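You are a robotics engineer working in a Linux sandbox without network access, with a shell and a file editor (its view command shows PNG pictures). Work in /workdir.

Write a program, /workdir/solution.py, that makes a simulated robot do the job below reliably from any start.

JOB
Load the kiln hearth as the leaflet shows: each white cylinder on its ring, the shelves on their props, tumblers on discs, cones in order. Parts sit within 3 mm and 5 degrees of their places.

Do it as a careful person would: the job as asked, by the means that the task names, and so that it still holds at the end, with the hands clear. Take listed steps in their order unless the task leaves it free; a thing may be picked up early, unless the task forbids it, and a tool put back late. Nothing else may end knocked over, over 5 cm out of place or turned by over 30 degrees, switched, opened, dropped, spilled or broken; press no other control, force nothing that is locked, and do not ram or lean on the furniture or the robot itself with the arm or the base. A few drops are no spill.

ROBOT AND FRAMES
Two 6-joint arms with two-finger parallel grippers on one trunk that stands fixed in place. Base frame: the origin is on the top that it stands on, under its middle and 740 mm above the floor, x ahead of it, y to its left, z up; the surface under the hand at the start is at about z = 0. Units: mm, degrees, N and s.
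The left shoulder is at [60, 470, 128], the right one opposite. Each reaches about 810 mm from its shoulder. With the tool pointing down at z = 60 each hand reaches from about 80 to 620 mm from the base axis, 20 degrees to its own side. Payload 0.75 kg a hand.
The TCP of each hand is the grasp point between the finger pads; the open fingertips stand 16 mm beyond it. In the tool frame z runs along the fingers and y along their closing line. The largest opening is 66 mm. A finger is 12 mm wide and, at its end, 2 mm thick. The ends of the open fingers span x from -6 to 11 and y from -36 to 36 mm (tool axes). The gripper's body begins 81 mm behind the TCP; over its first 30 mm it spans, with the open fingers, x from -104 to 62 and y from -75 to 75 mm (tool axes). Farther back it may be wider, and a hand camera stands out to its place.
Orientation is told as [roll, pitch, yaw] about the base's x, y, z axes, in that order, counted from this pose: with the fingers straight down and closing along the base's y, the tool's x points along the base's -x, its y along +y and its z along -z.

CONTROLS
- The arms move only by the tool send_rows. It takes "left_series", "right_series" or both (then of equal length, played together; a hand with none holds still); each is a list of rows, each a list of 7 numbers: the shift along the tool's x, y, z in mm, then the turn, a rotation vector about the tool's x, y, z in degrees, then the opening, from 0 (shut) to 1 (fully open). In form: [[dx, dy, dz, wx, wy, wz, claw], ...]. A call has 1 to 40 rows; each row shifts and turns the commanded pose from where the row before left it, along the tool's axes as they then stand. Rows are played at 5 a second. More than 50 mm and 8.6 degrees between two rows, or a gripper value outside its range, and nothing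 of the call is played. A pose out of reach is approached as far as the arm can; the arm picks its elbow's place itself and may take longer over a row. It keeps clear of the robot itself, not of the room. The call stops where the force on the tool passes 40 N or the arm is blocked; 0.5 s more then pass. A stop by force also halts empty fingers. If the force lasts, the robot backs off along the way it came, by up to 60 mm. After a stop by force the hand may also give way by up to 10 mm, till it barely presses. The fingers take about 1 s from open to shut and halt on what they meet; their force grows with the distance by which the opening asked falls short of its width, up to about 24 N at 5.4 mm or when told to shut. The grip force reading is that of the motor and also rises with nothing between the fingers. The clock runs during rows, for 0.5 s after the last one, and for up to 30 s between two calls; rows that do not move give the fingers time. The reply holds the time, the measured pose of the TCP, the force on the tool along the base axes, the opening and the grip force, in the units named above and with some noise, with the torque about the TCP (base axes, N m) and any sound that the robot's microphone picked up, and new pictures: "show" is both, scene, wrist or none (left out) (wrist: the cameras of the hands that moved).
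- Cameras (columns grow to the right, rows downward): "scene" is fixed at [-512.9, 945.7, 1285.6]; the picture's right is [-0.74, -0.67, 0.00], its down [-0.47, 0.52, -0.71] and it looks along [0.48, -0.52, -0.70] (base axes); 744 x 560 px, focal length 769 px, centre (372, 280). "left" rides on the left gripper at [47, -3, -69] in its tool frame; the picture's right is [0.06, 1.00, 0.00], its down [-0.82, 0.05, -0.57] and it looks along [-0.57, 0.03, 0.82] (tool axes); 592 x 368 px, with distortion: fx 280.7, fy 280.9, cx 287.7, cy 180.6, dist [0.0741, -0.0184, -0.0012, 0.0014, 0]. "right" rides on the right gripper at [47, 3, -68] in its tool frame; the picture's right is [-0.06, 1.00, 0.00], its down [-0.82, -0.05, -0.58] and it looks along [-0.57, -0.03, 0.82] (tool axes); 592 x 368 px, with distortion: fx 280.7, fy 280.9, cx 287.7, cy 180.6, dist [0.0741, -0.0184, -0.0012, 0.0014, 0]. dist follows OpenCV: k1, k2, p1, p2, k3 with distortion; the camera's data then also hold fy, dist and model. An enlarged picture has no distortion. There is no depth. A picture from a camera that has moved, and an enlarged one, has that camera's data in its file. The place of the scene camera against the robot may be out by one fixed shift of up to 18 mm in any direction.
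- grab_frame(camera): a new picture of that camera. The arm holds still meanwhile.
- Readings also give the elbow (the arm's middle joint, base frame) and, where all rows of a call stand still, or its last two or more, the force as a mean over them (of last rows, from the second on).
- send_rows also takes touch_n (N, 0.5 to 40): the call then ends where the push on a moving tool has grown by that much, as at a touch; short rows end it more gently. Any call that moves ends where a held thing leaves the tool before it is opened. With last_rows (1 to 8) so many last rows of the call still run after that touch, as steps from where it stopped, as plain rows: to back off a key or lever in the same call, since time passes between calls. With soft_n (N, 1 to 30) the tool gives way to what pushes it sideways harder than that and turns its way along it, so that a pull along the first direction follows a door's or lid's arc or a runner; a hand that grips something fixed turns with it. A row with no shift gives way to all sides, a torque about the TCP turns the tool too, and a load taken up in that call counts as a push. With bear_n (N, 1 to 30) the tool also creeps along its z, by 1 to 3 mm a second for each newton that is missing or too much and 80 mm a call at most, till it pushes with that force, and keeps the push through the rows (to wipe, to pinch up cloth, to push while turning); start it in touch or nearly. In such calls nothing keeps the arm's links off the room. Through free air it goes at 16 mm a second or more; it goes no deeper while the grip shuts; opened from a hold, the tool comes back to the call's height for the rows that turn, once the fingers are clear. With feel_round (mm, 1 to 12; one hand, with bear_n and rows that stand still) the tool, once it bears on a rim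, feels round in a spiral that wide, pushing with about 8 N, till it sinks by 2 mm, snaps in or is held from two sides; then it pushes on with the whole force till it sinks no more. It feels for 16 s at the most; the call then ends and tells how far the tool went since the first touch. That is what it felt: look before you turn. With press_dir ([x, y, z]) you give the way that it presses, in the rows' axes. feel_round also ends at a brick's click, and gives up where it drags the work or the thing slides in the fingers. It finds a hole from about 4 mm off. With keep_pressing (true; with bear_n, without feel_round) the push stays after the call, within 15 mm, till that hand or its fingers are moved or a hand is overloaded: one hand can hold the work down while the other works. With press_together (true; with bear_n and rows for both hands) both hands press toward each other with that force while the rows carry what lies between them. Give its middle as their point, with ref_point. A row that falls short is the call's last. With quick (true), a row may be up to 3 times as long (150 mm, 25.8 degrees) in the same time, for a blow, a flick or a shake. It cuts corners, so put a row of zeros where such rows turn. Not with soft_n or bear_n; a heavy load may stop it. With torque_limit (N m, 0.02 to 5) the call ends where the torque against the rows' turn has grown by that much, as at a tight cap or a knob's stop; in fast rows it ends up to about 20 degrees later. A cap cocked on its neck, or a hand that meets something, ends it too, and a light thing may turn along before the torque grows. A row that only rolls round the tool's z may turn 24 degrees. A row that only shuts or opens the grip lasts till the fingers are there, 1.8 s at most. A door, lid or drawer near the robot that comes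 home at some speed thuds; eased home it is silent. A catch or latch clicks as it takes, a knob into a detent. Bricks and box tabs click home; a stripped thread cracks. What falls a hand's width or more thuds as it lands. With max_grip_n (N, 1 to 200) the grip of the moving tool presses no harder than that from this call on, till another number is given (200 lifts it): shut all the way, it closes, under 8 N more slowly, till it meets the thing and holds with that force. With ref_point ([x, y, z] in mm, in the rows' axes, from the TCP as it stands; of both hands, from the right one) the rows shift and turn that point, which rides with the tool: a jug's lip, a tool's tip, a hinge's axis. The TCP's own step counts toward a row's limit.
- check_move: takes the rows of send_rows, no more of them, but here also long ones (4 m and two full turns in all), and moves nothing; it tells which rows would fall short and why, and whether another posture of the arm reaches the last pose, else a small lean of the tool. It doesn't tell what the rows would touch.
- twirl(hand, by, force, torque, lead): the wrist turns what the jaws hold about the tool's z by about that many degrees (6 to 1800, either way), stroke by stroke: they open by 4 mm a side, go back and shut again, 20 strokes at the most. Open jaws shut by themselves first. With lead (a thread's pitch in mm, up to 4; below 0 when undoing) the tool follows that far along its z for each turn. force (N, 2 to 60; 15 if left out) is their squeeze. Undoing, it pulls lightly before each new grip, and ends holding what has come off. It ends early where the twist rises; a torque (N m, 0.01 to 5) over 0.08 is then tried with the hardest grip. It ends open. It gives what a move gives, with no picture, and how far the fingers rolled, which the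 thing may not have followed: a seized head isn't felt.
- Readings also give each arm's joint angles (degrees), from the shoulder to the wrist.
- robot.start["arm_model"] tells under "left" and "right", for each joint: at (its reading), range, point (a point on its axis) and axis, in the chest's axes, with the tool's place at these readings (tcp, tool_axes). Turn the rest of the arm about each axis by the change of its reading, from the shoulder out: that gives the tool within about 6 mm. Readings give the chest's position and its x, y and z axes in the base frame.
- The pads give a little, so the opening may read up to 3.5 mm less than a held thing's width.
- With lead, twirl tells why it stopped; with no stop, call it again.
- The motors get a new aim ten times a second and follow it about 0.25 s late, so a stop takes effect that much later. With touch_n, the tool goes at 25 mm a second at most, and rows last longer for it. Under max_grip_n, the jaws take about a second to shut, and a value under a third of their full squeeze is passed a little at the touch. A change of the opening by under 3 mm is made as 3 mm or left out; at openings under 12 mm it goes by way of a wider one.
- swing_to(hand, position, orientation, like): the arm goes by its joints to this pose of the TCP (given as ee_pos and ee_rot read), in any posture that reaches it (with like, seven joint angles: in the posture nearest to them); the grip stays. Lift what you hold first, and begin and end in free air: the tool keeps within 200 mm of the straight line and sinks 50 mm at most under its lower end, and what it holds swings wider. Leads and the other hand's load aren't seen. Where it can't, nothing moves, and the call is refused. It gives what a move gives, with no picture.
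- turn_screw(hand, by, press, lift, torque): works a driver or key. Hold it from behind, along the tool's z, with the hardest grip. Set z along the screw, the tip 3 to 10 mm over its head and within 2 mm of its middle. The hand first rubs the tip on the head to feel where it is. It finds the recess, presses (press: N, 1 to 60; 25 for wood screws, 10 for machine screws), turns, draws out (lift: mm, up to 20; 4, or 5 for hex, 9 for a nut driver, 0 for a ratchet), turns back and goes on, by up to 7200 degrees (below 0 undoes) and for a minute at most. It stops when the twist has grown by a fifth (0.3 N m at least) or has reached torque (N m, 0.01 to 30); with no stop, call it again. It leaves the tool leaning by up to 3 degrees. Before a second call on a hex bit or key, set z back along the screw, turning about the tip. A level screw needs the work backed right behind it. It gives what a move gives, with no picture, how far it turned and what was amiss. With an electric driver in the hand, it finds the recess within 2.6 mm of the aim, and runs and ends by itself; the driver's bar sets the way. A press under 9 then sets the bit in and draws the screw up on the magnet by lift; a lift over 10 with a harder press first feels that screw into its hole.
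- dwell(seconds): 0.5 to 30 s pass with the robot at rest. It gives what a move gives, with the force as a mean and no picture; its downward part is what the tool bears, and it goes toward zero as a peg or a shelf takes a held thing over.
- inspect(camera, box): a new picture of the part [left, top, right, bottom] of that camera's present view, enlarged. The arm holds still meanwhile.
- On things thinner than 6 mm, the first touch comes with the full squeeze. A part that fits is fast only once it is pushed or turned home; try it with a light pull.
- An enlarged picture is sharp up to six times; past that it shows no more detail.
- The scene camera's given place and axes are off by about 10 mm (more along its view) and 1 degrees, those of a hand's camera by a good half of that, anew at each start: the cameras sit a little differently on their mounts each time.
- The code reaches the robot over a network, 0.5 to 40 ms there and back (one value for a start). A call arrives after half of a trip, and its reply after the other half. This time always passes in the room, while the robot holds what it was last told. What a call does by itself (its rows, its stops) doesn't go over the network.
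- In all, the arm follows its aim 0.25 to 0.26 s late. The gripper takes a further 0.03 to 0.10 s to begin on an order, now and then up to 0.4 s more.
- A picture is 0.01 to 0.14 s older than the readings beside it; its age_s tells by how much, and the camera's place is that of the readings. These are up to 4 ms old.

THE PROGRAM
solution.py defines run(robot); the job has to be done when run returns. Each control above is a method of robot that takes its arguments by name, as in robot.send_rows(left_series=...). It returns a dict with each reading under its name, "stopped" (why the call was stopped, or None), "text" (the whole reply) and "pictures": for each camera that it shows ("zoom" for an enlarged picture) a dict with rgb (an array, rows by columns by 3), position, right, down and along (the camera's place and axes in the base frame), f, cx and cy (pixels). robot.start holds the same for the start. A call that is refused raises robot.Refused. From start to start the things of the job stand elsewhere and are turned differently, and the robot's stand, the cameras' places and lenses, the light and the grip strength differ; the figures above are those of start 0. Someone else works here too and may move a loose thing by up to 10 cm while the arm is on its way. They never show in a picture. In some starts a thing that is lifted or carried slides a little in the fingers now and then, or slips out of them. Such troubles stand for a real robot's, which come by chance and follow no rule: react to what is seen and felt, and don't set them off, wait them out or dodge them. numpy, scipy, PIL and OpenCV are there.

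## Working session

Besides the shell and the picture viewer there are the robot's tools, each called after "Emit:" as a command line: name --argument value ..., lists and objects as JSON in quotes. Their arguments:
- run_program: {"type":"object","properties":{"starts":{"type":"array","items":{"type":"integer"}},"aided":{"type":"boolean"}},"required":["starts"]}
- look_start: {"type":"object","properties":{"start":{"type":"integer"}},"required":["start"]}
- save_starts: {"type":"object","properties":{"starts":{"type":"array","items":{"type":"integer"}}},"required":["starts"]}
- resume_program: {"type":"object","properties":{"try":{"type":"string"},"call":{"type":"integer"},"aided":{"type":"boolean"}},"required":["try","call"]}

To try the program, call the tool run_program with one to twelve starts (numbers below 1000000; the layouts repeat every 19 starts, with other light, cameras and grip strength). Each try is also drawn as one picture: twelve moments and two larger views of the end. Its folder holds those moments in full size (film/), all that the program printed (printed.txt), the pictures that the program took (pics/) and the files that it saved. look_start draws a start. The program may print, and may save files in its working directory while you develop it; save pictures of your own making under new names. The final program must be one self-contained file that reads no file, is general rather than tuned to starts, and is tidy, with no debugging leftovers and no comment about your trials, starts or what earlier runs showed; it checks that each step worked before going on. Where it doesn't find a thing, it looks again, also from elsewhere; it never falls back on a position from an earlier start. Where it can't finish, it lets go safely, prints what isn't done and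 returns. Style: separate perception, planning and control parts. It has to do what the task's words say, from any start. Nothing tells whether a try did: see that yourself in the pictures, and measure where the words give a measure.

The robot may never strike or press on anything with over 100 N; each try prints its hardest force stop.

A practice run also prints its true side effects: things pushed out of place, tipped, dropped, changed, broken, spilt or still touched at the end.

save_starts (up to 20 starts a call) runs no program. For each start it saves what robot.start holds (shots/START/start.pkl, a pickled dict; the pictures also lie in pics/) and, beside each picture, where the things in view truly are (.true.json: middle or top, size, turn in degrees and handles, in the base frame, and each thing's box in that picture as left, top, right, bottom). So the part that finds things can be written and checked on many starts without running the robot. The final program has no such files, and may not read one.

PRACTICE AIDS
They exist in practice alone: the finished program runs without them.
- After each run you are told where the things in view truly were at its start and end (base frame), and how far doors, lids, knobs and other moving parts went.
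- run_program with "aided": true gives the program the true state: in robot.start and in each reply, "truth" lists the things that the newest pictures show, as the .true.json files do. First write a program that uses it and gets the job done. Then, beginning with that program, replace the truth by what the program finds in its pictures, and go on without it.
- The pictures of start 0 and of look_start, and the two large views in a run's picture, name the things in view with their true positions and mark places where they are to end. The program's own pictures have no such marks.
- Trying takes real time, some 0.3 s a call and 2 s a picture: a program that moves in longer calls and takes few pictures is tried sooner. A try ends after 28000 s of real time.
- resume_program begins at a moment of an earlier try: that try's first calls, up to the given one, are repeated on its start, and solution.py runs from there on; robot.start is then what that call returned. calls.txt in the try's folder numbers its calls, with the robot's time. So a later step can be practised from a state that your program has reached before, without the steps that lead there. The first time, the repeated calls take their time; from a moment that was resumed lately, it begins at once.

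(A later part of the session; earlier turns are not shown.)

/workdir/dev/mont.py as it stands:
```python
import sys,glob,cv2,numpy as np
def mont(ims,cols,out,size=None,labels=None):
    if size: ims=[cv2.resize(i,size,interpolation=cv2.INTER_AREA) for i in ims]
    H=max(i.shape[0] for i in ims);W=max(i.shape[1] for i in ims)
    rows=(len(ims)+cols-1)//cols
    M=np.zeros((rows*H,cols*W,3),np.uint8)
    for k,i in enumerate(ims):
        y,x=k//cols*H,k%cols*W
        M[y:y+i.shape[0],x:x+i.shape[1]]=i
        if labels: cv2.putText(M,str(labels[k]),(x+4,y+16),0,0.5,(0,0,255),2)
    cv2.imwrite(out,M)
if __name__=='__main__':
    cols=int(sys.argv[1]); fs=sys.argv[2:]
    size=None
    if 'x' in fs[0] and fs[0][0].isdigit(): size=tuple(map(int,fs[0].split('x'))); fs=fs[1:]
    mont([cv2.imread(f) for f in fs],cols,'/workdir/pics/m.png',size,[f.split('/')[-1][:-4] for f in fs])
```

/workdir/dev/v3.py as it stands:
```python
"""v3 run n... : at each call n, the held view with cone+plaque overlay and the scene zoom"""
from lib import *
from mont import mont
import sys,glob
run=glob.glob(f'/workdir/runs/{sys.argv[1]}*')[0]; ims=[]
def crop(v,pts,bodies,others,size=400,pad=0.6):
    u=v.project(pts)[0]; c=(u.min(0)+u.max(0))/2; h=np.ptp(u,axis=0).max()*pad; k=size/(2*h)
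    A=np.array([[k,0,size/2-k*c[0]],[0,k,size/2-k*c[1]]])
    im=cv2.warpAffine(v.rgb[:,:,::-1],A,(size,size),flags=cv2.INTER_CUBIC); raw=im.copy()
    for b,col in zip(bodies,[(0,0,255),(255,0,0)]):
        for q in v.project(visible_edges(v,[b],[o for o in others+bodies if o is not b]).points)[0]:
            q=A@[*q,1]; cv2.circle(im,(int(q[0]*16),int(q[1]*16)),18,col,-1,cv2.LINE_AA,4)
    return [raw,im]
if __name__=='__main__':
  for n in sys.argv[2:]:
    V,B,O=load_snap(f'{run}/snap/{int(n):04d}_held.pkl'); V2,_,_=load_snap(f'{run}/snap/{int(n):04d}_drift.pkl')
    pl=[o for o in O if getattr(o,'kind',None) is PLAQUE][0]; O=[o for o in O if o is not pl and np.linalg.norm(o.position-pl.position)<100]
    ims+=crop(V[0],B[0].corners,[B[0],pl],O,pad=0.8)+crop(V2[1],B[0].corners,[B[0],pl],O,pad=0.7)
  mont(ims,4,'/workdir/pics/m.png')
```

View /workdir/pics/m.png

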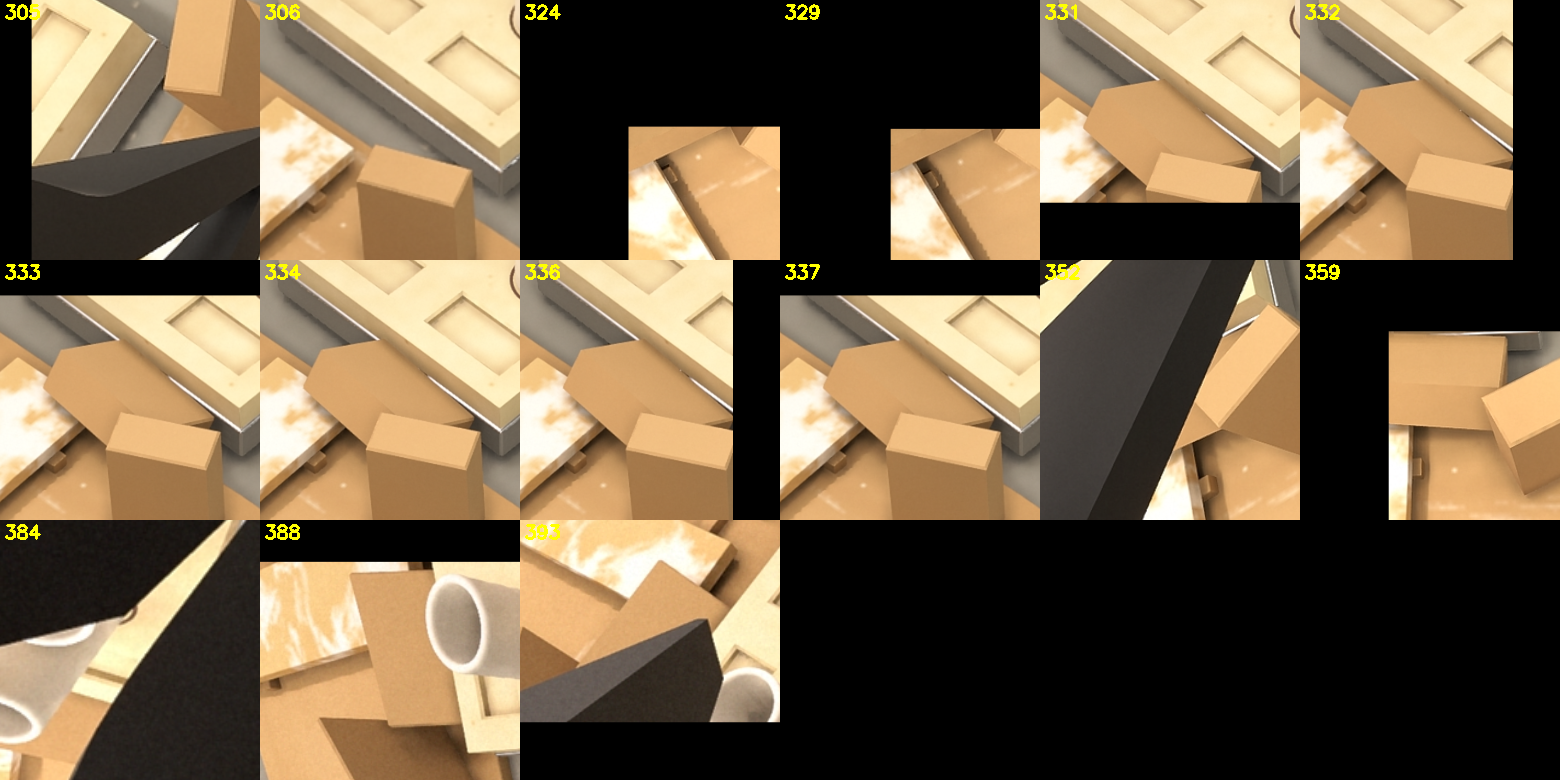

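```bash
cd /workdir; cat dev/lib.py; cat dev/v5.py; cat dev/v4.py; df -h /workdir /tmp | tail -2; du -sh runs
```

```text
import glob,pickle,sys,time
for _f in sorted(glob.glob('/workdir/src/*.py')):
    exec(compile(open(_f).read(),_f,'exec'),globals())
from mont import mont
np.set_printoptions(precision=2,suppress=True,linewidth=180)
def undist(p):
    if 'dist' not in p: return p
    K=np.array([[p['f'],0,p['cx']-.5],[0,p['fy'],p['cy']-.5],[0,0,1]]);K2=K.copy();K2[1,1]=p['f']
    return {**p,'rgb':cv2.undistort(p['rgb'],K,np.array(p['dist']),None,K2)}
def draw(view,bodies,others=(),col=(0,0,255),im=None,k=1):
    if im is None: im=cv2.resize(view.rgb[:,:,::-1],None,fx=k,fy=k,interpolation=cv2.INTER_CUBIC)
    if not bodies: return im
    e=visible_edges(view,bodies,others)
    for u,w in zip(view.project(e.points)[0],e.weights):
        u=(u+.5)*k-.5
        cv2.circle(im,(int(u[0]*16),int(u[1]*16)),14,col if w>0.4 else (255,0,255),-1,cv2.LINE_AA,4)
    return im
def pack(v):
    return dict(rgb=cv2.imencode('.png',v.rgb)[1],f=v.focal,cx=v.centre[0]+.5,cy=v.centre[1]+.5,pose=v.pose,blk=[([s.corners for s in b.shape.solids],b.pose) for b in v.blockers])
_SC={}
def _sol(c):
    k=c.tobytes()
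    if k not in _SC: _SC[k]=Solid(c)
    return _SC[k]
def unpack(d):
    return View({**d,'rgb':cv2.imdecode(d['rgb'],1)},d['pose'],[Body(solids_shape(*map(_sol,cs)),p) for cs,p in d['blk']])
def ortho(views,x0,x1,y0,y1,z,k=2.0,grid=50):
    """top view: up = +x, left = +y; median of views"""
    xs=x1-(np.arange(int((x1-x0)*k))+.5)/k; ys=y1-(np.arange(int((y1-y0)*k))+.5)/k
    P=np.stack(np.broadcast_arrays(xs[:,None],ys[None],z),-1).astype(np.float32); A=0;W=1e-6
    for v in views:
        u,d=v.project(P); u=u.astype(np.float32)
        im=cv2.remap(v.rgb,u,None,cv2.INTER_LINEAR).astype(np.float32)
        cl=cv2.resize(v.clear,tuple(v.size),interpolation=cv2.INTER_NEAREST)
        ok=(cv2.remap(cl,u,None,cv2.INTER_LINEAR)>.99)&(d>30); w=(ok*np.abs(unit(P-v.eye)[...,2])**8)[...,None]; A=A+im*w; W=W+w
    import warnings; warnings.simplefilter('ignore')
    im=(A/W).astype(np.uint8)[:,:,::-1].copy()
    if grid:
        for x in range(int(np.ceil(x0/grid))*grid,int(x1),grid):
            r=int((x1-x)*k); im[r:r+1,::4]=(255,0,0); cv2.putText(im,str(x),(0,r),0,.4,(255,0,0))
        for y in range(int(np.ceil(y0/grid))*grid,int(y1),grid):
            c=int((y1-y)*k); im[::4,c:c+1]=(255,0,0); cv2.putText(im,str(y),(c,10),0,.4,(255,0,0))
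    return im
def log(*a): pass

def named():
    d={k:v for k,v in globals().items() if isinstance(v,Shape)}
    d.update({'shape '+k.name:k.shape for k in KINDS}); d.update({f'board{k}':v for k,v in BOARDS.items()}); return d
def load_snap(path):
    D=pickle.load(open(path,'rb')); N=named(); K={id(k.shape):k for k in KINDS}
    def body(n,p):
        sh=N[n] if isinstance(n,str) else solids_shape(*map(_sol,n))
        return part(K[id(sh)],p) if id(sh) in K else Body(sh,p)
    return [unpack(v) for v in D['views']],[body(*b) for b in D['bodies']],[body(*b) for b in D['others']]
"""crops round a base point from the run's own pictures: v5.py run x y z half lo hi"""
import sys,glob,json,os,cv2,numpy as np
run=f'/workdir/runs/{sys.argv[1]}'; P=np.array(list(map(float,sys.argv[2:5]))); half=float(sys.argv[5]); lo,hi=map(int,sys.argv[6:8]); ims=[]
for f in sorted(glob.glob(run+'/pics/*.json'),key=lambda f:int(os.path.basename(f).split('_')[0])):
    n=int(os.path.basename(f).split('_')[0])
    if not lo<=n<=hi: continue
    d=json.load(open(f)); R=np.column_stack([d['right'],d['down'],d['along']]); l=(P-np.array(d['position']))@R
    if l[2]<20: continue
    u,v=d['f']*l[:2]/l[2]+[d['cx'],d['cy']]; im=cv2.imread(f[:-4]+'png')
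    if not(0<u<im.shape[1] and 0<v<im.shape[0]): continue
    s=130/(half*d['f']/l[2]); c=cv2.warpAffine(im,np.array([[s,0,130-s*u],[0,s,130-s*v]]),(260,260)); cv2.putText(c,str(n),(4,18),0,.6,(0,255,255),2); ims.append(c)
ims=ims[:24]; print(len(ims))
while len(ims)%6: ims.append(np.zeros_like(ims[0]))
cv2.imwrite('/workdir/pics/m.png',np.vstack([np.hstack(ims[i:i+6]) for i in range(0,len(ims),6)]))
from v3 import *
ims=[]
for n in sys.argv[2:]:
    f=glob.glob(f'{run}/snap/{int(n.split("_")[0]):04d}_{n.split("_")[1] if "_" in n else ""}*.pkl')[0]
    V,B,O=load_snap(f); print(n,B[0].position,angle_between(B[0].pose[:3,2],Z),yaw_of(B[0].pose))
    for v in V: ims+=crop(v,B[0].corners,[B[0]],O,pad=0.8)
mont(ims,4,'/workdir/pics/m.png')
/dev/vda        252G   22G   61G  27% /
/dev/vda        252G   22G   61G  27% /
18G	runs
```

```bash
cd /workdir; ls; wc -l src/*.py; ls dev; df -h . | tail -1
```

```text
data
data_bak
dev
layouts.txt
pics
resume.txt
runs
shots
solution.py
solution_v032.py
src
src_ctx10
src_ctx11
src_ctx12
src_ctx6
src_ctx8
src_ctx9
start0
   326 src/a_geometry.py
   159 src/b1_robot.py
   221 src/b2_things.py
   289 src/c_vision.py
   174 src/d1_calibration.py
   320 src/d2_finder.py
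   224 src/d3_tracking.py
   136 src/e1_routes.py
   236 src/e2_grasps.py
   215 src/e3_transfers.py
   153 src/f1_arm.py
    61 src/g1_cell.py
   205 src/g2_survey.py
   309 src/g3_handling.py
   109 src/h_job.py
  3137 total
__pycache__
build.py
c1.py
cal.pkl
ck.py
ed.py
ev.py
ev.sh
f1.py
f2.py
f3.py
full_stub.py
getviews.py
k1.py
kin.py
lib.py
live.py
m1.py
m2.py
m3.py
m4.py
mont.py
o1.py
p1.py
p2.py
plaq.py
plot.py
q1.py
q2.py
q3.py
q4.py
q5.py
q6.py
q7.py
r1.py
r2.py
r3.py
rec.py
replay.py
s1.py
s2.py
show.py
slips.py
st1.py
sum.py
t.py
t1.py
t2.py
t2_.py
t3.py
t4.py
tile.py
tile2.py
truth.py
v1.py
v2.py
v3.py
v4.py
v5.py
v6.py
v7.py
v8.py
w1.py
w2.py
w3.py
w4.py
w5.py
w6.py
w7.py
w8.py
w9.py
x_wedge.py
x_wedge2.py
z1.py
z2.py
z3.py
z4.py
z5.py
z6.py
z7.py
z8.py
z9.py
/dev/vda        252G   22G   61G  27% /
```

```bash
cd /workdir; cat src/a_geometry.py src/b1_robot.py src/b2_things.py
```

```text
"""Load the kiln hearth as the leaflet shows.

Sections: geometry, models of the things and of the robot, perception, planning, control, the job.
Lengths are in mm and angles in degrees. A pose is a 4 x 4 matrix; a twist is a shift followed by a
rotation vector, both along the base axes.
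"""
import contextlib
import copy
import itertools
from collections import Counter
from dataclasses import dataclass, replace
from functools import cached_property

import cv2
import numpy as np
from scipy.cluster.hierarchy import fcluster, linkage
from scipy.optimize import least_squares
from scipy.spatial import ConvexHull
from scipy.spatial.transform import Rotation

# ======================================================================================================
# Geometry
# ======================================================================================================

X, Y, Z = np.eye(3)
NEXT, PREVIOUS = np.array([[1, 2, 0], [2, 0, 1]])


def unit(v):
    v = np.asarray(v, float)
    return v / np.maximum(np.sqrt(dot(v, v)), 1e-12)[..., None]


def cross(a, b):
    return a.take(NEXT, -1) * b.take(PREVIOUS, -1) - a.take(PREVIOUS, -1) * b.take(NEXT, -1)


def dot(a, b):
    return np.einsum("...i,...i->...", a, b)


def turn(rotation_vector):
    return cv2.Rodrigues(np.radians(np.asarray(rotation_vector, float)))[0]


def turn_vector(matrix):
    return Rotation.from_matrix(matrix).as_rotvec(degrees=True)


def angle_between(a, b):
    return np.degrees(np.arccos(np.clip(dot(unit(a), unit(b)), -1, 1)))


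def make_pose(rotation=np.eye(3), position=(0, 0, 0)):
    pose = np.eye(4)
    pose[:3, :3], pose[:3, 3] = rotation, position
    return pose


def flat_pose(x, y, z, yaw=0.0):
    return make_pose(turn(Z * yaw), (x, y, z))


def yaw_of(pose):
    return np.degrees(np.arctan2(pose[1, 0] - pose[0, 1], pose[0, 0] + pose[1, 1]))


def inverse(pose):
    return make_pose(pose[:3, :3].T, -pose[:3, :3].T @ pose[:3, 3])


def transform(pose, points):
    return points @ pose[:3, :3].T + pose[:3, 3]


def transform_each(poses, points):
    return points @ np.swapaxes(poses[:, :3, :3], 1, 2) + poses[:, None, :3, 3]


def shifted(poses, shift):
    poses = poses.copy()
    poses[..., :3, 3] += shift
    return poses


def motion(twist, pivot):
    """The rigid motion that turns about the pivot and shifts it by the twist."""
    rotation = turn(twist[3:])
    return make_pose(rotation, pivot + twist[:3] - rotation @ pivot)


def twist_between(start, end, pivot=None):
    """The twist about the pivot (the start's origin if none) that takes one pose to the other."""
    pivot = start[:3, 3] if pivot is None else pivot
    change = end @ inverse(start)
    return np.concatenate([transform(change, pivot) - pivot, turn_vector(change[:3, :3])])


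def blend(start, end, share):
    return motion(twist_between(start, end) * share, start[:3, 3]) @ start


def straight_line(start, end, spacing=8.0):
    steps = int(np.linalg.norm(twist_between(start, end) * [1, 1, 1, 3, 3, 3]) / spacing) + 1
    return np.array([blend(start, end, share) for share in np.linspace(0, 1, steps + 1)])


def rectangle(size_x, size_y, x=0.0, y=0.0):
    return np.array([[1, -1], [1, 1], [-1, 1], [-1, -1]]) * [size_x / 2, size_y / 2] + [x, y]


def polygon(radius, corners, x=0.0, y=0.0):
    angles = np.arange(corners) * 2 * np.pi / corners
    return np.column_stack([np.cos(angles), np.sin(angles)]) * radius + [x, y]


def at_height(outline, z):
    return np.column_stack([outline, np.full(len(outline), float(z))])


def along(start, end, spacing):
    count = max(2, int(round(np.linalg.norm(end - start) / spacing)))
    return start + np.outer((np.arange(count) + 0.5) / count, end - start)


class Solid:
    """A convex solid, as its corners and its faces' planes."""

    def __init__(self, corners):
        hull = ConvexHull(corners)
        self.corners = np.asarray(corners, float)[hull.vertices]
        self.planes = np.unique(hull.equations.round(5) + 0.0, axis=0)
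        self.triangles = np.asarray(corners, float)[hull.simplices]
        self.centre = (self.corners.min(0) + self.corners.max(0)) / 2
        self.radius = np.linalg.norm(self.corners - self.centre, axis=1).max()

    def distance(self, points):
        return (points @ self.planes[:, :3].T + self.planes[:, 3]).max(-1)

    def blocks(self, points, eye, margin):
        """Which points the solid, grown by the margin, hides from the eye."""
        rays = eye - points
        near = np.linalg.norm(cross(unit(rays), self.centre - points), axis=1) < self.radius + 2 * abs(margin)
        hidden = np.zeros(len(points), bool)
        if near.any():
            outside = points[near] @ self.planes[:, :3].T + self.planes[:, 3] - margin
            rate = rays[near] @ self.planes[:, :3].T
            crossing = -outside / np.where(np.abs(rate) < 1e-9, 1e-9, rate)
            enter = np.where(rate <= -1e-9, crossing, 0).max(1)
            leave = np.where(rate > -1e-9, crossing, 1).min(1)
            hidden[near] = np.maximum(enter, 0) < np.minimum(leave, 1)
        return hidden

    @cached_property
    def surface(self):
        """Points spread over the surface, closer together on small solids."""
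        points, spacing = [], max(3.5, self.radius / 6)
        for a, b, c in self.triangles:
            steps = int(np.ceil(max(map(np.linalg.norm, (b - a, c - a, c - b))) / spacing * 2))
            i, j = np.triu_indices(steps + 1)
            points.append(a + np.outer(i / steps, b - a) + np.outer(1 - j / steps, c - a))
        points = np.vstack(points)
        _, first = np.unique(np.floor(points / spacing), axis=0, return_index=True)
        return np.vstack([self.corners, points[first]])


def block(low, high):
    return Solid(np.array(list(itertools.product(*zip(low, high))), float))


class Shape:
    """A thing's model: convex solids, and samples of the edges that a camera can see on it.

    A sample has a core point, a tangent, the normals of the two faces that meet there, the width by which the
    edge is chamfered or rounded, a weight, a mark and, where it is known, the direction towards its brighter side.
    """

    LEFT, RIGHT, INSIDE, ROUND = 1, -1, 2, 3

    def __init__(self, spacing=2.5):
        self.spacing = spacing
        self.solids = []
        self.samples = np.zeros((0, 18))

    def add_edge(self, core, tangent, face_a, face_b, radius=0.0, weight=1.0, bright=(0, 0, 0), mark=0):
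        columns = [np.broadcast_to(v, core.shape) for v in (core, tangent, face_a, face_b, bright)]
        columns += [np.full((len(core), 1), float(v)) for v in (radius, weight, mark)]
        self.samples = np.vstack([self.samples, np.hstack(columns)])
        return self

    def add_prism(self, bottom, top, chamfers=0.0, weights=(0.5, 1.0, 1.0), mark=0):
        """A solid between two outlines; the chamfers and weights are those of its bottom, side and top edges."""
        self.solids.append(Solid(np.vstack([bottom, top])))
        axis = unit(cross(top[1] - top[0], top[2] - top[1]))
        walls = unit(cross(np.roll(bottom, -1, 0) - bottom, top - bottom))
        for i, wall in enumerate(walls):
            j = (i + 1) % len(walls)
            edges = ((bottom[i], bottom[j], -axis), (bottom[j], top[j], walls[j]), (top[i], top[j], axis))
            for (start, end, face), radius, weight in zip(edges, np.broadcast_to(chamfers, 3), weights):
                if weight:
                    inward = (wall + face) / (1 + wall @ face)
                    core = along(start, end, self.spacing) - radius * inward
                    self.add_edge(core, unit(end - start), wall, face, radius, weight, mark=mark)
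        return self

    def add_box(self, outline, low, high, *edges):
        return self.add_prism(at_height(outline, low), at_height(outline, high), *edges)

    def circle(self, radius, x, y, z):
        outward = at_height(polygon(1, int(2 * np.pi * radius / self.spacing)), 0)
        return outward * radius + [x, y, z], cross(Z, outward), outward

    def add_ring(self, radius, width, x, y, z):
        """A dark ring drawn on a level face."""
        for side in (1, -1):
            core, tangent, outward = self.circle(radius + side * width / 2, x, y, z)
            self.add_edge(core, tangent, Z, Z, bright=side * outward)
        return self

    def add_recess(self, outline, z, weight):
        """The mouth of a recess in a level face."""
        corners = at_height(outline, z)
        for start, end in zip(corners, np.roll(corners, -1, 0)):
            tangent = unit(end - start)
            self.add_edge(along(start, end, self.spacing), tangent, Z, Z, 0, weight, cross(tangent, Z))
        return self

    @cached_property
    def corners(self):
        return np.vstack([solid.corners for solid in self.solids])

    @cached_property
    def bounds(self):
        """The centre and radius of a ball that holds the shape."""
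        centre = (self.corners.min(0) + self.corners.max(0)) / 2
        return centre, np.linalg.norm(self.corners - centre, axis=1).max()

    def thinned(self, count):
        """The same shape with at most so many edge samples."""
        thin = copy.copy(self)
        thin.samples = self.samples[np.unique(np.linspace(0, len(self.samples) - 1, count).astype(int))]
        return thin

    def edges_seen_from(self, eye):
        """The samples as seen from one or many eyes in the shape's frame; those that face away have no weight.

        A chamfer that shows has two edges, which lie by its split on either side of its point.
        """
        core, tangent, face_a, face_b, bright = (self.samples[:, i:i + 3] for i in range(0, 15, 3))
        radius, weight, is_round = self.samples[:, 15:16], self.samples[:, 16], self.samples[:, 17] == self.ROUND
        sight, middle = unit(eye[..., None, :] - core), unit(face_a + face_b)
        a, b = dot(face_a, sight), dot(face_b, sight)
        crease = (a > 0) & (b > 0)
        split = radius * (face_a - face_b) / 2 * ((dot(middle, sight) > 0) & ~is_round)[..., None]
        bulge = np.where((a > b)[..., None], radius * face_a - split, radius * face_b + split)
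        if is_round.any():
            across = unit(cross(np.broadcast_to(tangent, sight.shape), sight))
            outward = across * np.sign(dot(across, middle))[..., None]
            bulge = np.where(is_round[:, None], radius * unit(crease[..., None] * middle + 0.5 * outward), bulge)
        sharpness = np.where(is_round, np.minimum(0.5 / (radius[:, 0] + 1e-6), 1), 1.0)
        showing = np.where(crease, sharpness, np.clip(np.maximum(a, b) / 0.06, 0, 1))
        return core + bulge, tangent, bright, split, weight * showing


class Cylinder(Shape):
    """An upright cylinder about the origin with chamfers; or, if its wall and floor are given, a rounded cup."""

    def __init__(self, radius, height, foot, lip, wall=0.0, floor=0.0):
        super().__init__()
        self.radius, self.bore, self.top = radius, radius - wall, height / 2
        self.solids = [Solid(np.vstack([at_height(polygon(radius, 20), z) for z in (-self.top, self.top)]))]
        rim = self.ROUND if wall else 0
        core, tangent, outward = self.circle(radius - foot, 0, 0, foot - self.top)
        self.add_edge(core, tangent, outward, -Z, foot, 0.7, mark=rim)
        core, tangent, outward = self.circle(radius - lip, 0, 0, self.top - lip)
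        self.add_edge(core, tangent, outward, Z, lip, mark=rim)
        for mark in (self.LEFT, self.RIGHT):
            self.add_edge(along(Z * (foot - self.top), Z * (self.top - lip), self.spacing), Z, Z, Z, mark=mark)
        if wall:
            core, tangent, outward = self.circle(self.bore + lip, 0, 0, self.top - lip)
            self.add_edge(core, tangent, -outward, Z, lip, mark=rim)
            core, tangent, outward = self.circle(self.bore, 0, 0, floor - self.top)
            self.add_edge(core, tangent, -outward, Z, weight=0.7, mark=self.INSIDE)

    def edges_seen_from(self, eye):
        points, *directions, weight = super().edges_seen_from(eye)
        core, mark, eye = self.samples[:, :3], self.samples[:, 17], eye[..., None, :]
        radial = unit(eye * [1, 1, 0])
        cosine = np.minimum(self.radius / np.maximum(dot(radial, eye), 1e-6), 1)[..., None]
        sides = core + self.radius * (cosine * radial + mark[:, None] * np.sqrt(1 - cosine ** 2) * cross(Z, radial))
        at_mouth = core + (eye - core) * ((self.top - core[:, 2]) / np.maximum(eye[..., 2] - core[:, 2], 1))[..., None]
        through_mouth = np.linalg.norm(at_mouth[..., :2], axis=-1) < self.bore - 0.7
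        weight = np.where(mark == self.INSIDE, weight * through_mouth, weight)
        is_side = np.abs(mark) == 1
        slant = np.clip(5 * (dot(radial, eye) - self.radius) / np.linalg.norm(eye, axis=-1), 0, 1)
        return np.where(is_side[:, None], sides, points), *directions, np.where(is_side, slant, weight)


@dataclass(eq=False)
class Body:
    """A shape at a pose."""
    shape: Shape
    pose: np.ndarray

    @property
    def position(self):
        return self.pose[:3, 3]

    @property
    def corners(self):
        return transform(self.pose, self.shape.corners)

    def hides(self, points, eye, margin):
        centre, radius = self.shape.bounds
        centre, middle = transform(self.pose, centre), points.mean(0) if len(points) else eye
        sight = middle - eye
        nearest = eye + sight * np.clip((centre - eye) @ sight / (sight @ sight + 1), 0, 1)
        if np.linalg.norm(centre - nearest) > radius + np.abs(points - middle).max(initial=0) * 1.8 + 2 * abs(margin):
            return np.zeros(len(points), bool)
        local = inverse(self.pose)
        points, eye = transform(local, points), transform(local, eye)
        return np.any([solid.blocks(points, eye, margin) for solid in self.shape.solids], axis=0)

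    def distance(self, points):
        points = transform(inverse(self.pose), points)
        return np.min([solid.distance(points) for solid in self.shape.solids], axis=0)


# ======================================================================================================
# Models: the robot
# ======================================================================================================

SIDES = {"left": 1, "right": -1}
WIDEST = 66.0          # the gripper's largest opening
FINGERTIP = 16.0       # how far the fingertips stand beyond the TCP
PADS = 9.0 * Z         # where the pads usually touch a part, in the tool's frame
WRIST = 200.0          # from the wrist's centre to the TCP
UPPER_ARM, FOREARM, ELBOW_CRANK = np.hypot(60, 300), 300.0, np.degrees(np.arctan2(60, 300))
JOINT_STEPS = np.array([[0, 0, 0], [0, 0, 0], [60, 0, 300], [200, 0, 0], [100, 0, 0], [105, 0, 0]], float)
JOINT_AXES = (2, 1, 1, 0, 1, 0)
FLANGE = make_pose(turn(Y * 90), X * 95)
USABLE_JOINTS = np.array([[-58, -85, 26, -115, 14, -165], [75.5, 64, 165, 115, 118, 165]], float)
CAMERA_PLACE = np.array([47.0, -2.8, -68.5])   # the left hand's camera in its tool's frame, as drawn
< truncated lines 344-388 >
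...p.arctan2(wrist[..., 0, 1], wrist[..., 0, 2])])
    return np.stack([waist, lean - ELBOW_CRANK, bend + ELBOW_CRANK, twist, pitch, roll], -1) * joint_signs(side)


def joint_room(joints):
    """The least angle that any joint has left within its usable range; negative outside of it."""
    room = np.minimum(joints - USABLE_JOINTS[0], USABLE_JOINTS[1] - joints).min(-1)
    return np.nan_to_num(room, nan=-90.0)


class ArmModel:
    """Where an arm's tool and camera truly are, given the angles that its motors read.

    The errors are: six joint offsets, six joint sags, the base's twist and the camera mount's twist.
    """

    SPREAD = np.array([3] * 6 + [0.01, 0.5, 0.5, 0.5, 0.5, 0.01] + [4, 4, 3, 0.5, 0.5, 0.5] + [5] * 3 + [0.7] * 3)

    def __init__(self, side, mount, errors=np.zeros(24)):
        self.side, self.given_mount, self.errors = side, mount, errors
        self.base = motion(errors[12:18], shoulder(side) * [1, 1, 0])
        self.mount = mount @ motion(errors[18:], np.zeros(3))

    def moved(self, shift):
        """The same model with a correction in the base frame."""
        model = copy.copy(self)
        model.base = shift @ self.base
        return model

    def offsets(self, joints):
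        frames = link_frames(self.side, joints)
        axes = np.stack([frames[..., i, :3, axis] for i, axis in enumerate(JOINT_AXES)], -2)
        weight = frames[..., 6:, :3, 3] - 110 * frames[..., 6:, :3, 2]
        levers = cross(weight - frames[..., :6, :3, 3], -Z)
        return self.errors[:6] + self.errors[6:12] * dot(axes, levers) * joint_signs(self.side) / 400

    def frames(self, joints):
        return self.base @ link_frames(self.side, joints + self.offsets(joints))

    def tool(self, joints):
        return self.frames(joints)[..., 6, :, :]

    def camera(self, joints):
        return self.tool(joints) @ self.mount

    def rough_joints(self, tools):
        return solve_joints(self.side, inverse(self.base) @ tools) - self.errors[:6]

    def joints(self, tools):
        true = solve_joints(self.side, inverse(self.base) @ tools)
        return true - self.offsets(true - self.offsets(true))


def solids_shape(*solids):
    shape = Shape()
    shape.solids = list(solids)
    return shape


def finger_section(z, x_from, x_to, inner, outer):
    return [[x, y, z] for x in (x_from, x_to) for y in (inner, outer)]


FINGER = solids_shape(
    Solid(finger_section(16, -3, 6, 0, 2.5) + finger_section(-8, -14, 17, 1, 13)),
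    Solid(finger_section(-8, -14, 17, 1, 13) + finger_section(-50, -34, 38, 3, 31)),
    block((-36, -8, -81), (40, 31, -50)))
OTHER_FINGER = solids_shape(*(Solid(solid.corners * [1, -1, 1]) for solid in FINGER.solids))
PALM = solids_shape(block((-42, -76, -112), (42, 76, -80)), block((38, -16, -92), (66, 16, -60)),
                    block((-106, -26, -158), (-40, 26, -100)), block((-45, -32, -170), (30, 32, -110)))
LINKS = {1: solids_shape(block((-24, -36, 110), (24, 36, 325)), block((0, -48, 272), (88, 48, 328))),
         2: solids_shape(block((-25, -48, -24), (70, 48, 24)), block((70, -24, -20), (205, 24, 20))),
         3: solids_shape(block((-5, -40, -26), (125, 40, 26))),
         4: solids_shape(block((-20, -36, -30), (75, 36, 62)))}
PEDESTAL = solids_shape(Solid(np.vstack([at_height(polygon(112, 16), z) for z in (0, 22)])),
                        Solid(np.vstack([at_height(polygon(78, 16), z) for z in (0, 82)])),
                        Solid(np.vstack([at_height(polygon(60, 12), z) for z in (0, 170)])),
                        block((-200, -55, 0), (0, 55, 72)))
MAST = solids_shape(Solid(np.vstack([at_height(polygon(48, 16), z) for z in (0, 40)])),
                    Solid(np.vstack([at_height(polygon(38, 12), z) for z in (0, 110)])),
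                    Solid(np.vstack([at_height(polygon(26, 8), 80), at_height(polygon(26, 8, -160), 520)])),
                    block((-190, -70, 500), (-40, 70, 780)))
STAND = [Body(PEDESTAL, make_pose(position=shoulder(side) * [1, 1, 0])) for side in SIDES.values()]
STAND.append(Body(MAST, np.eye(4)))
GUARD = solids_shape(*(Solid(np.vstack([at_height(polygon(radius, 16), z) for z in (0, top)]))
                       for radius, top in ((112, 80), (92, 200))))
GUARDS = [Body(GUARD, body.pose) for body in STAND[:2]]   # the arms refuse to take a hand nearer to a shoulder


def finger_bodies(tool, opening):
    return [Body(FINGER, tool @ make_pose(position=Y * opening / 2)),
            Body(OTHER_FINGER, tool @ make_pose(position=-Y * opening / 2))]


def arm_bodies(frames, opening):
    """An arm's links, palm and fingers."""
    links = [Body(shape, frames[..., index, :, :]) for index, shape in LINKS.items()]
    return [*links, Body(PALM, frames[..., 6, :, :]), *finger_bodies(frames[..., 6, :, :], opening)]


# ======================================================================================================
# Models: the things of the job, and the leaflet's plan
# ======================================================================================================

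HEARTH_TOP, POCKET_DEPTH = 46.0, 5.0
RINGS = {"wide": (31, 43, 0), "narrow": (21, -43, 40), "medium": (26, -43, -34)}
POCKETS = [(x, y) for x in (43, -43) for y in (94, -94)]
BOARD_SIZE, BOARD_TOP, SLAT_TOP = (290, 260), 9.0, 17.0
SOCKETS, SOCKET_DEPTH, SOCKET_PLAY = (34, 0, -34), 9.0, 0.6
CONE_RADII = (10.4, 3.95)
TOLERANCE = np.array([3.0, 5.0])   # mm and degrees


def hearth_shape():
    """The hearth; its x points to the rear, its origin lies on the table under the plate's middle."""
    shape = Shape(3.0).add_box(rectangle(176, 250), 26, HEARTH_TOP, 0, (0, 1, 1))
    for radius, x, y in RINGS.values():
        shape.add_ring(radius, 1.8, x, y, HEARTH_TOP)
    for x, y in POCKETS:
        shape.add_recess(rectangle(58.5, 30.4, x, y), HEARTH_TOP, 0.5)
    shape.solids += [block((-90, -127, 0), (90, 127, 26)), block((-120, -50, 5), (-90, 50, 22))]
    return shape


def plaque_shape():
    shape = Shape(2.0).add_box(rectangle(29.7, 99.7), -7, 7)
    for y in SOCKETS:
        shape.add_recess(polygon(12.0, 3, 0, y), 6, 1.0)   # the lower edge of its bevel
    return shape


def tile_shape():
    shape = Shape(2.0).add_box(rectangle(33.8, 35.9), -35, -28.2, 1.2, (0.3, 0.3, 1), Shape.ROUND)
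    shape.add_box(rectangle(7.1, 35.9), -28.2, -11, 1.2, (0, 0.3, 0), Shape.ROUND)
    return shape.add_box(rectangle(7.2, 35.9), -11, 19, 1.2, (0.7, 1, 1), Shape.ROUND)


def shelf_shape():
    shape = Shape(4.0).add_box(rectangle(58, 226), -5, 5, (1, 0, 1))
    shape.samples[np.abs(shape.samples[:, 3]) > 0.5, 16] *= 3   # the short edges alone fix it lengthwise
    return shape


def cone_shape():
    base, top = (at_height(polygon(radius, 3), z) for radius, z in zip(CONE_RADII, (-30, 30)))
    return Shape(2.0).add_prism(base, top, 0, (0.7, 1, 2.5))


def board_shape(with_rack):
    shape = Shape(5.0).add_box(rectangle(*BOARD_SIZE), 0, BOARD_TOP, 0, (0.3, 0, 1))
    if with_rack:
        shape.add_box(rectangle(34, 124, -116, -60), BOARD_TOP, 17, 0, (0.3, 0, 1))
    else:
        for y in (80, -80):
            shape.add_box(rectangle(160, 12, 58, y), BOARD_TOP, SLAT_TOP, 0, (0, 0, 0.3))
    return shape


def leaflet_shape():
    """The leaflet on its stand; the origin is the middle of its lower edge."""
    side = np.array([[0, 0, 0], [188, 0, 0], [166, 0, 252]], float)
    shape = solids_shape(Solid(np.vstack([side + Y * 210, side - Y * 210])))
    corners = [side[0] + Y * 210, side[0] - Y * 210, side[2] - Y * 210, side[2] + Y * 210]
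    face = unit(cross(corners[1] - corners[0], corners[2] - corners[1]))
    for start, end in zip(corners, corners[1:] + corners[:1]):
        tangent = unit(end - start)
        shape.add_edge(along(start, end, 6.0), tangent, face, face, bright=cross(face, tangent))
    return shape


HEARTH = hearth_shape()
BOARDS = {1: board_shape(False), -1: board_shape(True)}
LEAFLET = leaflet_shape()
TABLETOP = Shape(8.0).add_box(rectangle(800, 1400), -30, 0, 0, (0, 0, 1))
WALLS = solids_shape(block((400, -900, 0), (600, 900, 1200)), block((-600, -900, 0), (600, -700, 1200)))
GROUND = Body(solids_shape(block((-2000, -2000, -100), (2000, 2000, 0))), np.eye(4))


@dataclass(eq=False)
class Kind:
    """A kind of part, in the frame in which it is loaded: z up, x to the hearth's rear."""
    name: str
    shape: Shape
    tint: tuple            # log(red / green) and log(blue / green), less those of the grey table
    turns: int             # it looks the same after 1 / turns of a turn about its z; 0 for a round part
    rests: tuple = (-Z,)   # the directions that can point down when it lies at rest, the usual one first
    flips: bool = False    # it looks the same upside down
    mottle: float = 0.0    # how far its tint varies from spot to spot

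    @property
    def vivid(self):
        """Whether its colour sets it apart from the table and the boards."""
        return np.linalg.norm(self.tint) > 0.4

    @cached_property
    def symmetries(self):
        count = self.turns or 24
        spins = [make_pose(turn(Z * 360 * i / count)) for i in range(count)]
        return np.array(spins + [spin @ make_pose(turn(X * 180)) for spin in spins if self.flips])

    @cached_property
    def mass_centre(self):
        corners = self.shape.corners
        grid = np.array(list(itertools.product(*np.linspace(corners.min(0), corners.max(0), 24).T)))
        return Z * grid[Body(self.shape, np.eye(4)).distance(grid) < 0.01, 2].mean()

    def resting(self, down, x, y, level, yaw):
        """The pose in which it lies on a level with the given direction down."""
        axis = cross(down, -Z) if abs(down[2]) < 0.999 else X
        rotation = turn(Z * yaw) @ turn(unit(axis) * angle_between(down, -Z))
        return make_pose(rotation, (x, y, level + (self.shape.corners @ down).max()))

    def yaws(self, down, step):
        """The yaws at which it looks different, when it lies with the given direction down."""
        same = sum(angle_between(symmetry[:3, :3] @ down, down) < 1 for symmetry in self.symmetries)
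        return np.linspace(0, 360 / same, 1 if same > 6 else int(np.ceil(360 / same / step)), endpoint=False)


def leaning(towards, angle):
    """The direction that points down in a part that leans by the angle."""
    return np.sin(np.radians(angle)) * towards - np.cos(np.radians(angle)) * Z


def cup(name, diameter, height, tint):
    return Kind(name, Cylinder(diameter / 2, height, 2.0, 1.8, 3.4, 7.0), tint, 0, (-Z, X, leaning(X, 15), Z))


def cone(name, tint):
    return Kind(name, cone_shape(), tint, 3, (-Z, unit([-60, 0, 3.22]), leaning(-X, 25), leaning(-X, 55)))


WHITE = (0.04, -0.02)
WIDE = cup("wide cylinder", 56, 48, WHITE)
MEDIUM = cup("medium cylinder", 46, 54, WHITE)
NARROW = cup("narrow cylinder", 36, 60, WHITE)
GREEN = cup("green tumbler", 42, 52, (-0.21, -0.15))
BLUE = cup("blue tumbler", 42, 52, (-0.24, 0.34))
PROP = Kind("prop", Shape().add_box(rectangle(54, 26), -37.5, 37.5, (1, 0, 1)), (0.21, -0.31), 2,
            (-Z, Y, leaning(Y, 22), leaning(X, 16), X), True)
SHELF = Kind("shelf", shelf_shape(), (0.04, -0.15), 2, (-Z, Z), True, 0.08)
DISC = Kind("disc", Cylinder(25.96, 8, 1.0, 1.0), (0.52, -0.31), 0, (-Z, Z, leaning(X, 15), leaning(X, 40)), True)
PLAQUE = Kind("plaque", plaque_shape(), (0.01, 0.02), 1, (-Z, X, -X, leaning(X, 18), leaning(-X, 18), Z))
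TILE = Kind("tile", tile_shape(), (0.47, -0.18), 2, (-Z, unit([47.2, 0, 13.3]), leaning(Y, 15), leaning(X, 15), Y))
YELLOW = cone("yellow cone", (0.12, -0.76))
PINK = cone("pink cone", (0.43, 0.11))
PURPLE = cone("purple cone", (0.22, 0.47))
CONES = [YELLOW, PINK, PURPLE]
KINDS = [WIDE, MEDIUM, NARROW, GREEN, BLUE, PROP, SHELF, DISC, PLAQUE, TILE, *CONES]
COUNTS = {kind: {PROP: 4, SHELF: 2, DISC: 2}.get(kind, 1) for kind in KINDS}


@dataclass(eq=False)
class Part(Body):
    """A body of a kind."""
    kind: Kind = None


def part(kind, pose):
    return Part(kind.shape, pose, kind)


def twins(thing, others):
    """A cone's mirror images in its faces share many edges with it; these are the ones that would rest better."""
    def oddness(pose):
        downs = -(pose @ thing.kind.symmetries)[:, 2, :3]
        lean = min(angle_between(downs, rest).min() for rest in thing.kind.rests[:2])
        sunk = -min(body.distance(transform(pose, thing.shape.corners)).min() for body in supports)
        return lean + 3 * max(sunk - 1, 0)

    if thing.kind not in CONES:
        return []
    supports = [GROUND, *(body for body in others if body.shape in (HEARTH, SHELF.shape, *BOARDS.values()))]
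    foot, top = (np.array([-radius / 2, 0, z]) for radius, z in zip(CONE_RADII, (-30, 30)))
    images = thing.pose @ thing.kind.symmetries @ motion(np.append(np.zeros(3), 180 * unit(top - foot)), foot)
    return [part(thing.kind, pose) for pose in images if oddness(pose) < oddness(thing.pose) - 2]


@dataclass(eq=False)
class Slot:
    """A place in the leaflet: its pose in the hearth's frame, and the places that it rests on."""
    name: str
    kind: Kind
    pose: np.ndarray
    bases: tuple = ()
    depth: float = 0.0   # of the recess that it goes into

    @property
    def level(self):
        return transform(self.pose, self.kind.shape.corners)[:, 2].min()


def leaflet_plan():
    """The places in the order of the leaflet's steps."""
    def slot(name, kind, x, y, level, bases=(), depth=0.0):
        return Slot(name, kind, kind.resting(-Z, x, y, level - depth, 0), tuple(bases), depth)

    def top(base):
        return transform(base.pose, base.kind.shape.corners)[:, 2].max()

    rows, sides = {"rear": 43, "front": -43}, {"left": 1, "right": -1}
    cups = [slot(kind.name, kind, *RINGS[ring][1:], HEARTH_TOP)
            for ring, kind in (("narrow", NARROW), ("wide", WIDE), ("medium", MEDIUM))]
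    props = {(row, side): slot(f"{row} {side} prop", PROP, x, 94 * sides[side], HEARTH_TOP, (), POCKET_DEPTH)
             for side in ("right", "left") for row, x in rows.items()}
    rear, front = (slot(f"{row} shelf", SHELF, x, 0, top(props[row, "left"]), [props[row, side] for side in sides])
                   for row, x in rows.items())
    discs = [slot(f"{side} disc", DISC, 43, 55 * sign, top(rear), [rear]) for side, sign in sides.items()]
    tumblers = [slot(kind.name, kind, *disc.pose[:2, 3], top(disc), [disc]) for kind, disc in zip((GREEN, BLUE), discs)]
    plaque = slot("plaque", PLAQUE, -43, 40, top(front), [front])
    tile = slot("tile", TILE, -43, -65, top(front), [front])
    cones = [slot(kind.name, kind, -43, 40 + y, top(plaque), [plaque], SOCKET_DEPTH)
             for kind, y in zip(CONES, SOCKETS)]
    return [*cups, *props.values(), rear, front, *discs, *tumblers, plaque, tile, *cones]


PLAN = leaflet_plan()
LEVELS = {kind: np.array([0, BOARD_TOP, SLAT_TOP, *(slot.level for slot in PLAN if slot.kind in (kind, WIDE, DISC))])
          for kind in KINDS}
LEVELS[SHELF] = LEVELS[SHELF][LEVELS[SHELF] != BOARD_TOP]   # on a board, the shelves lie on its slats
```

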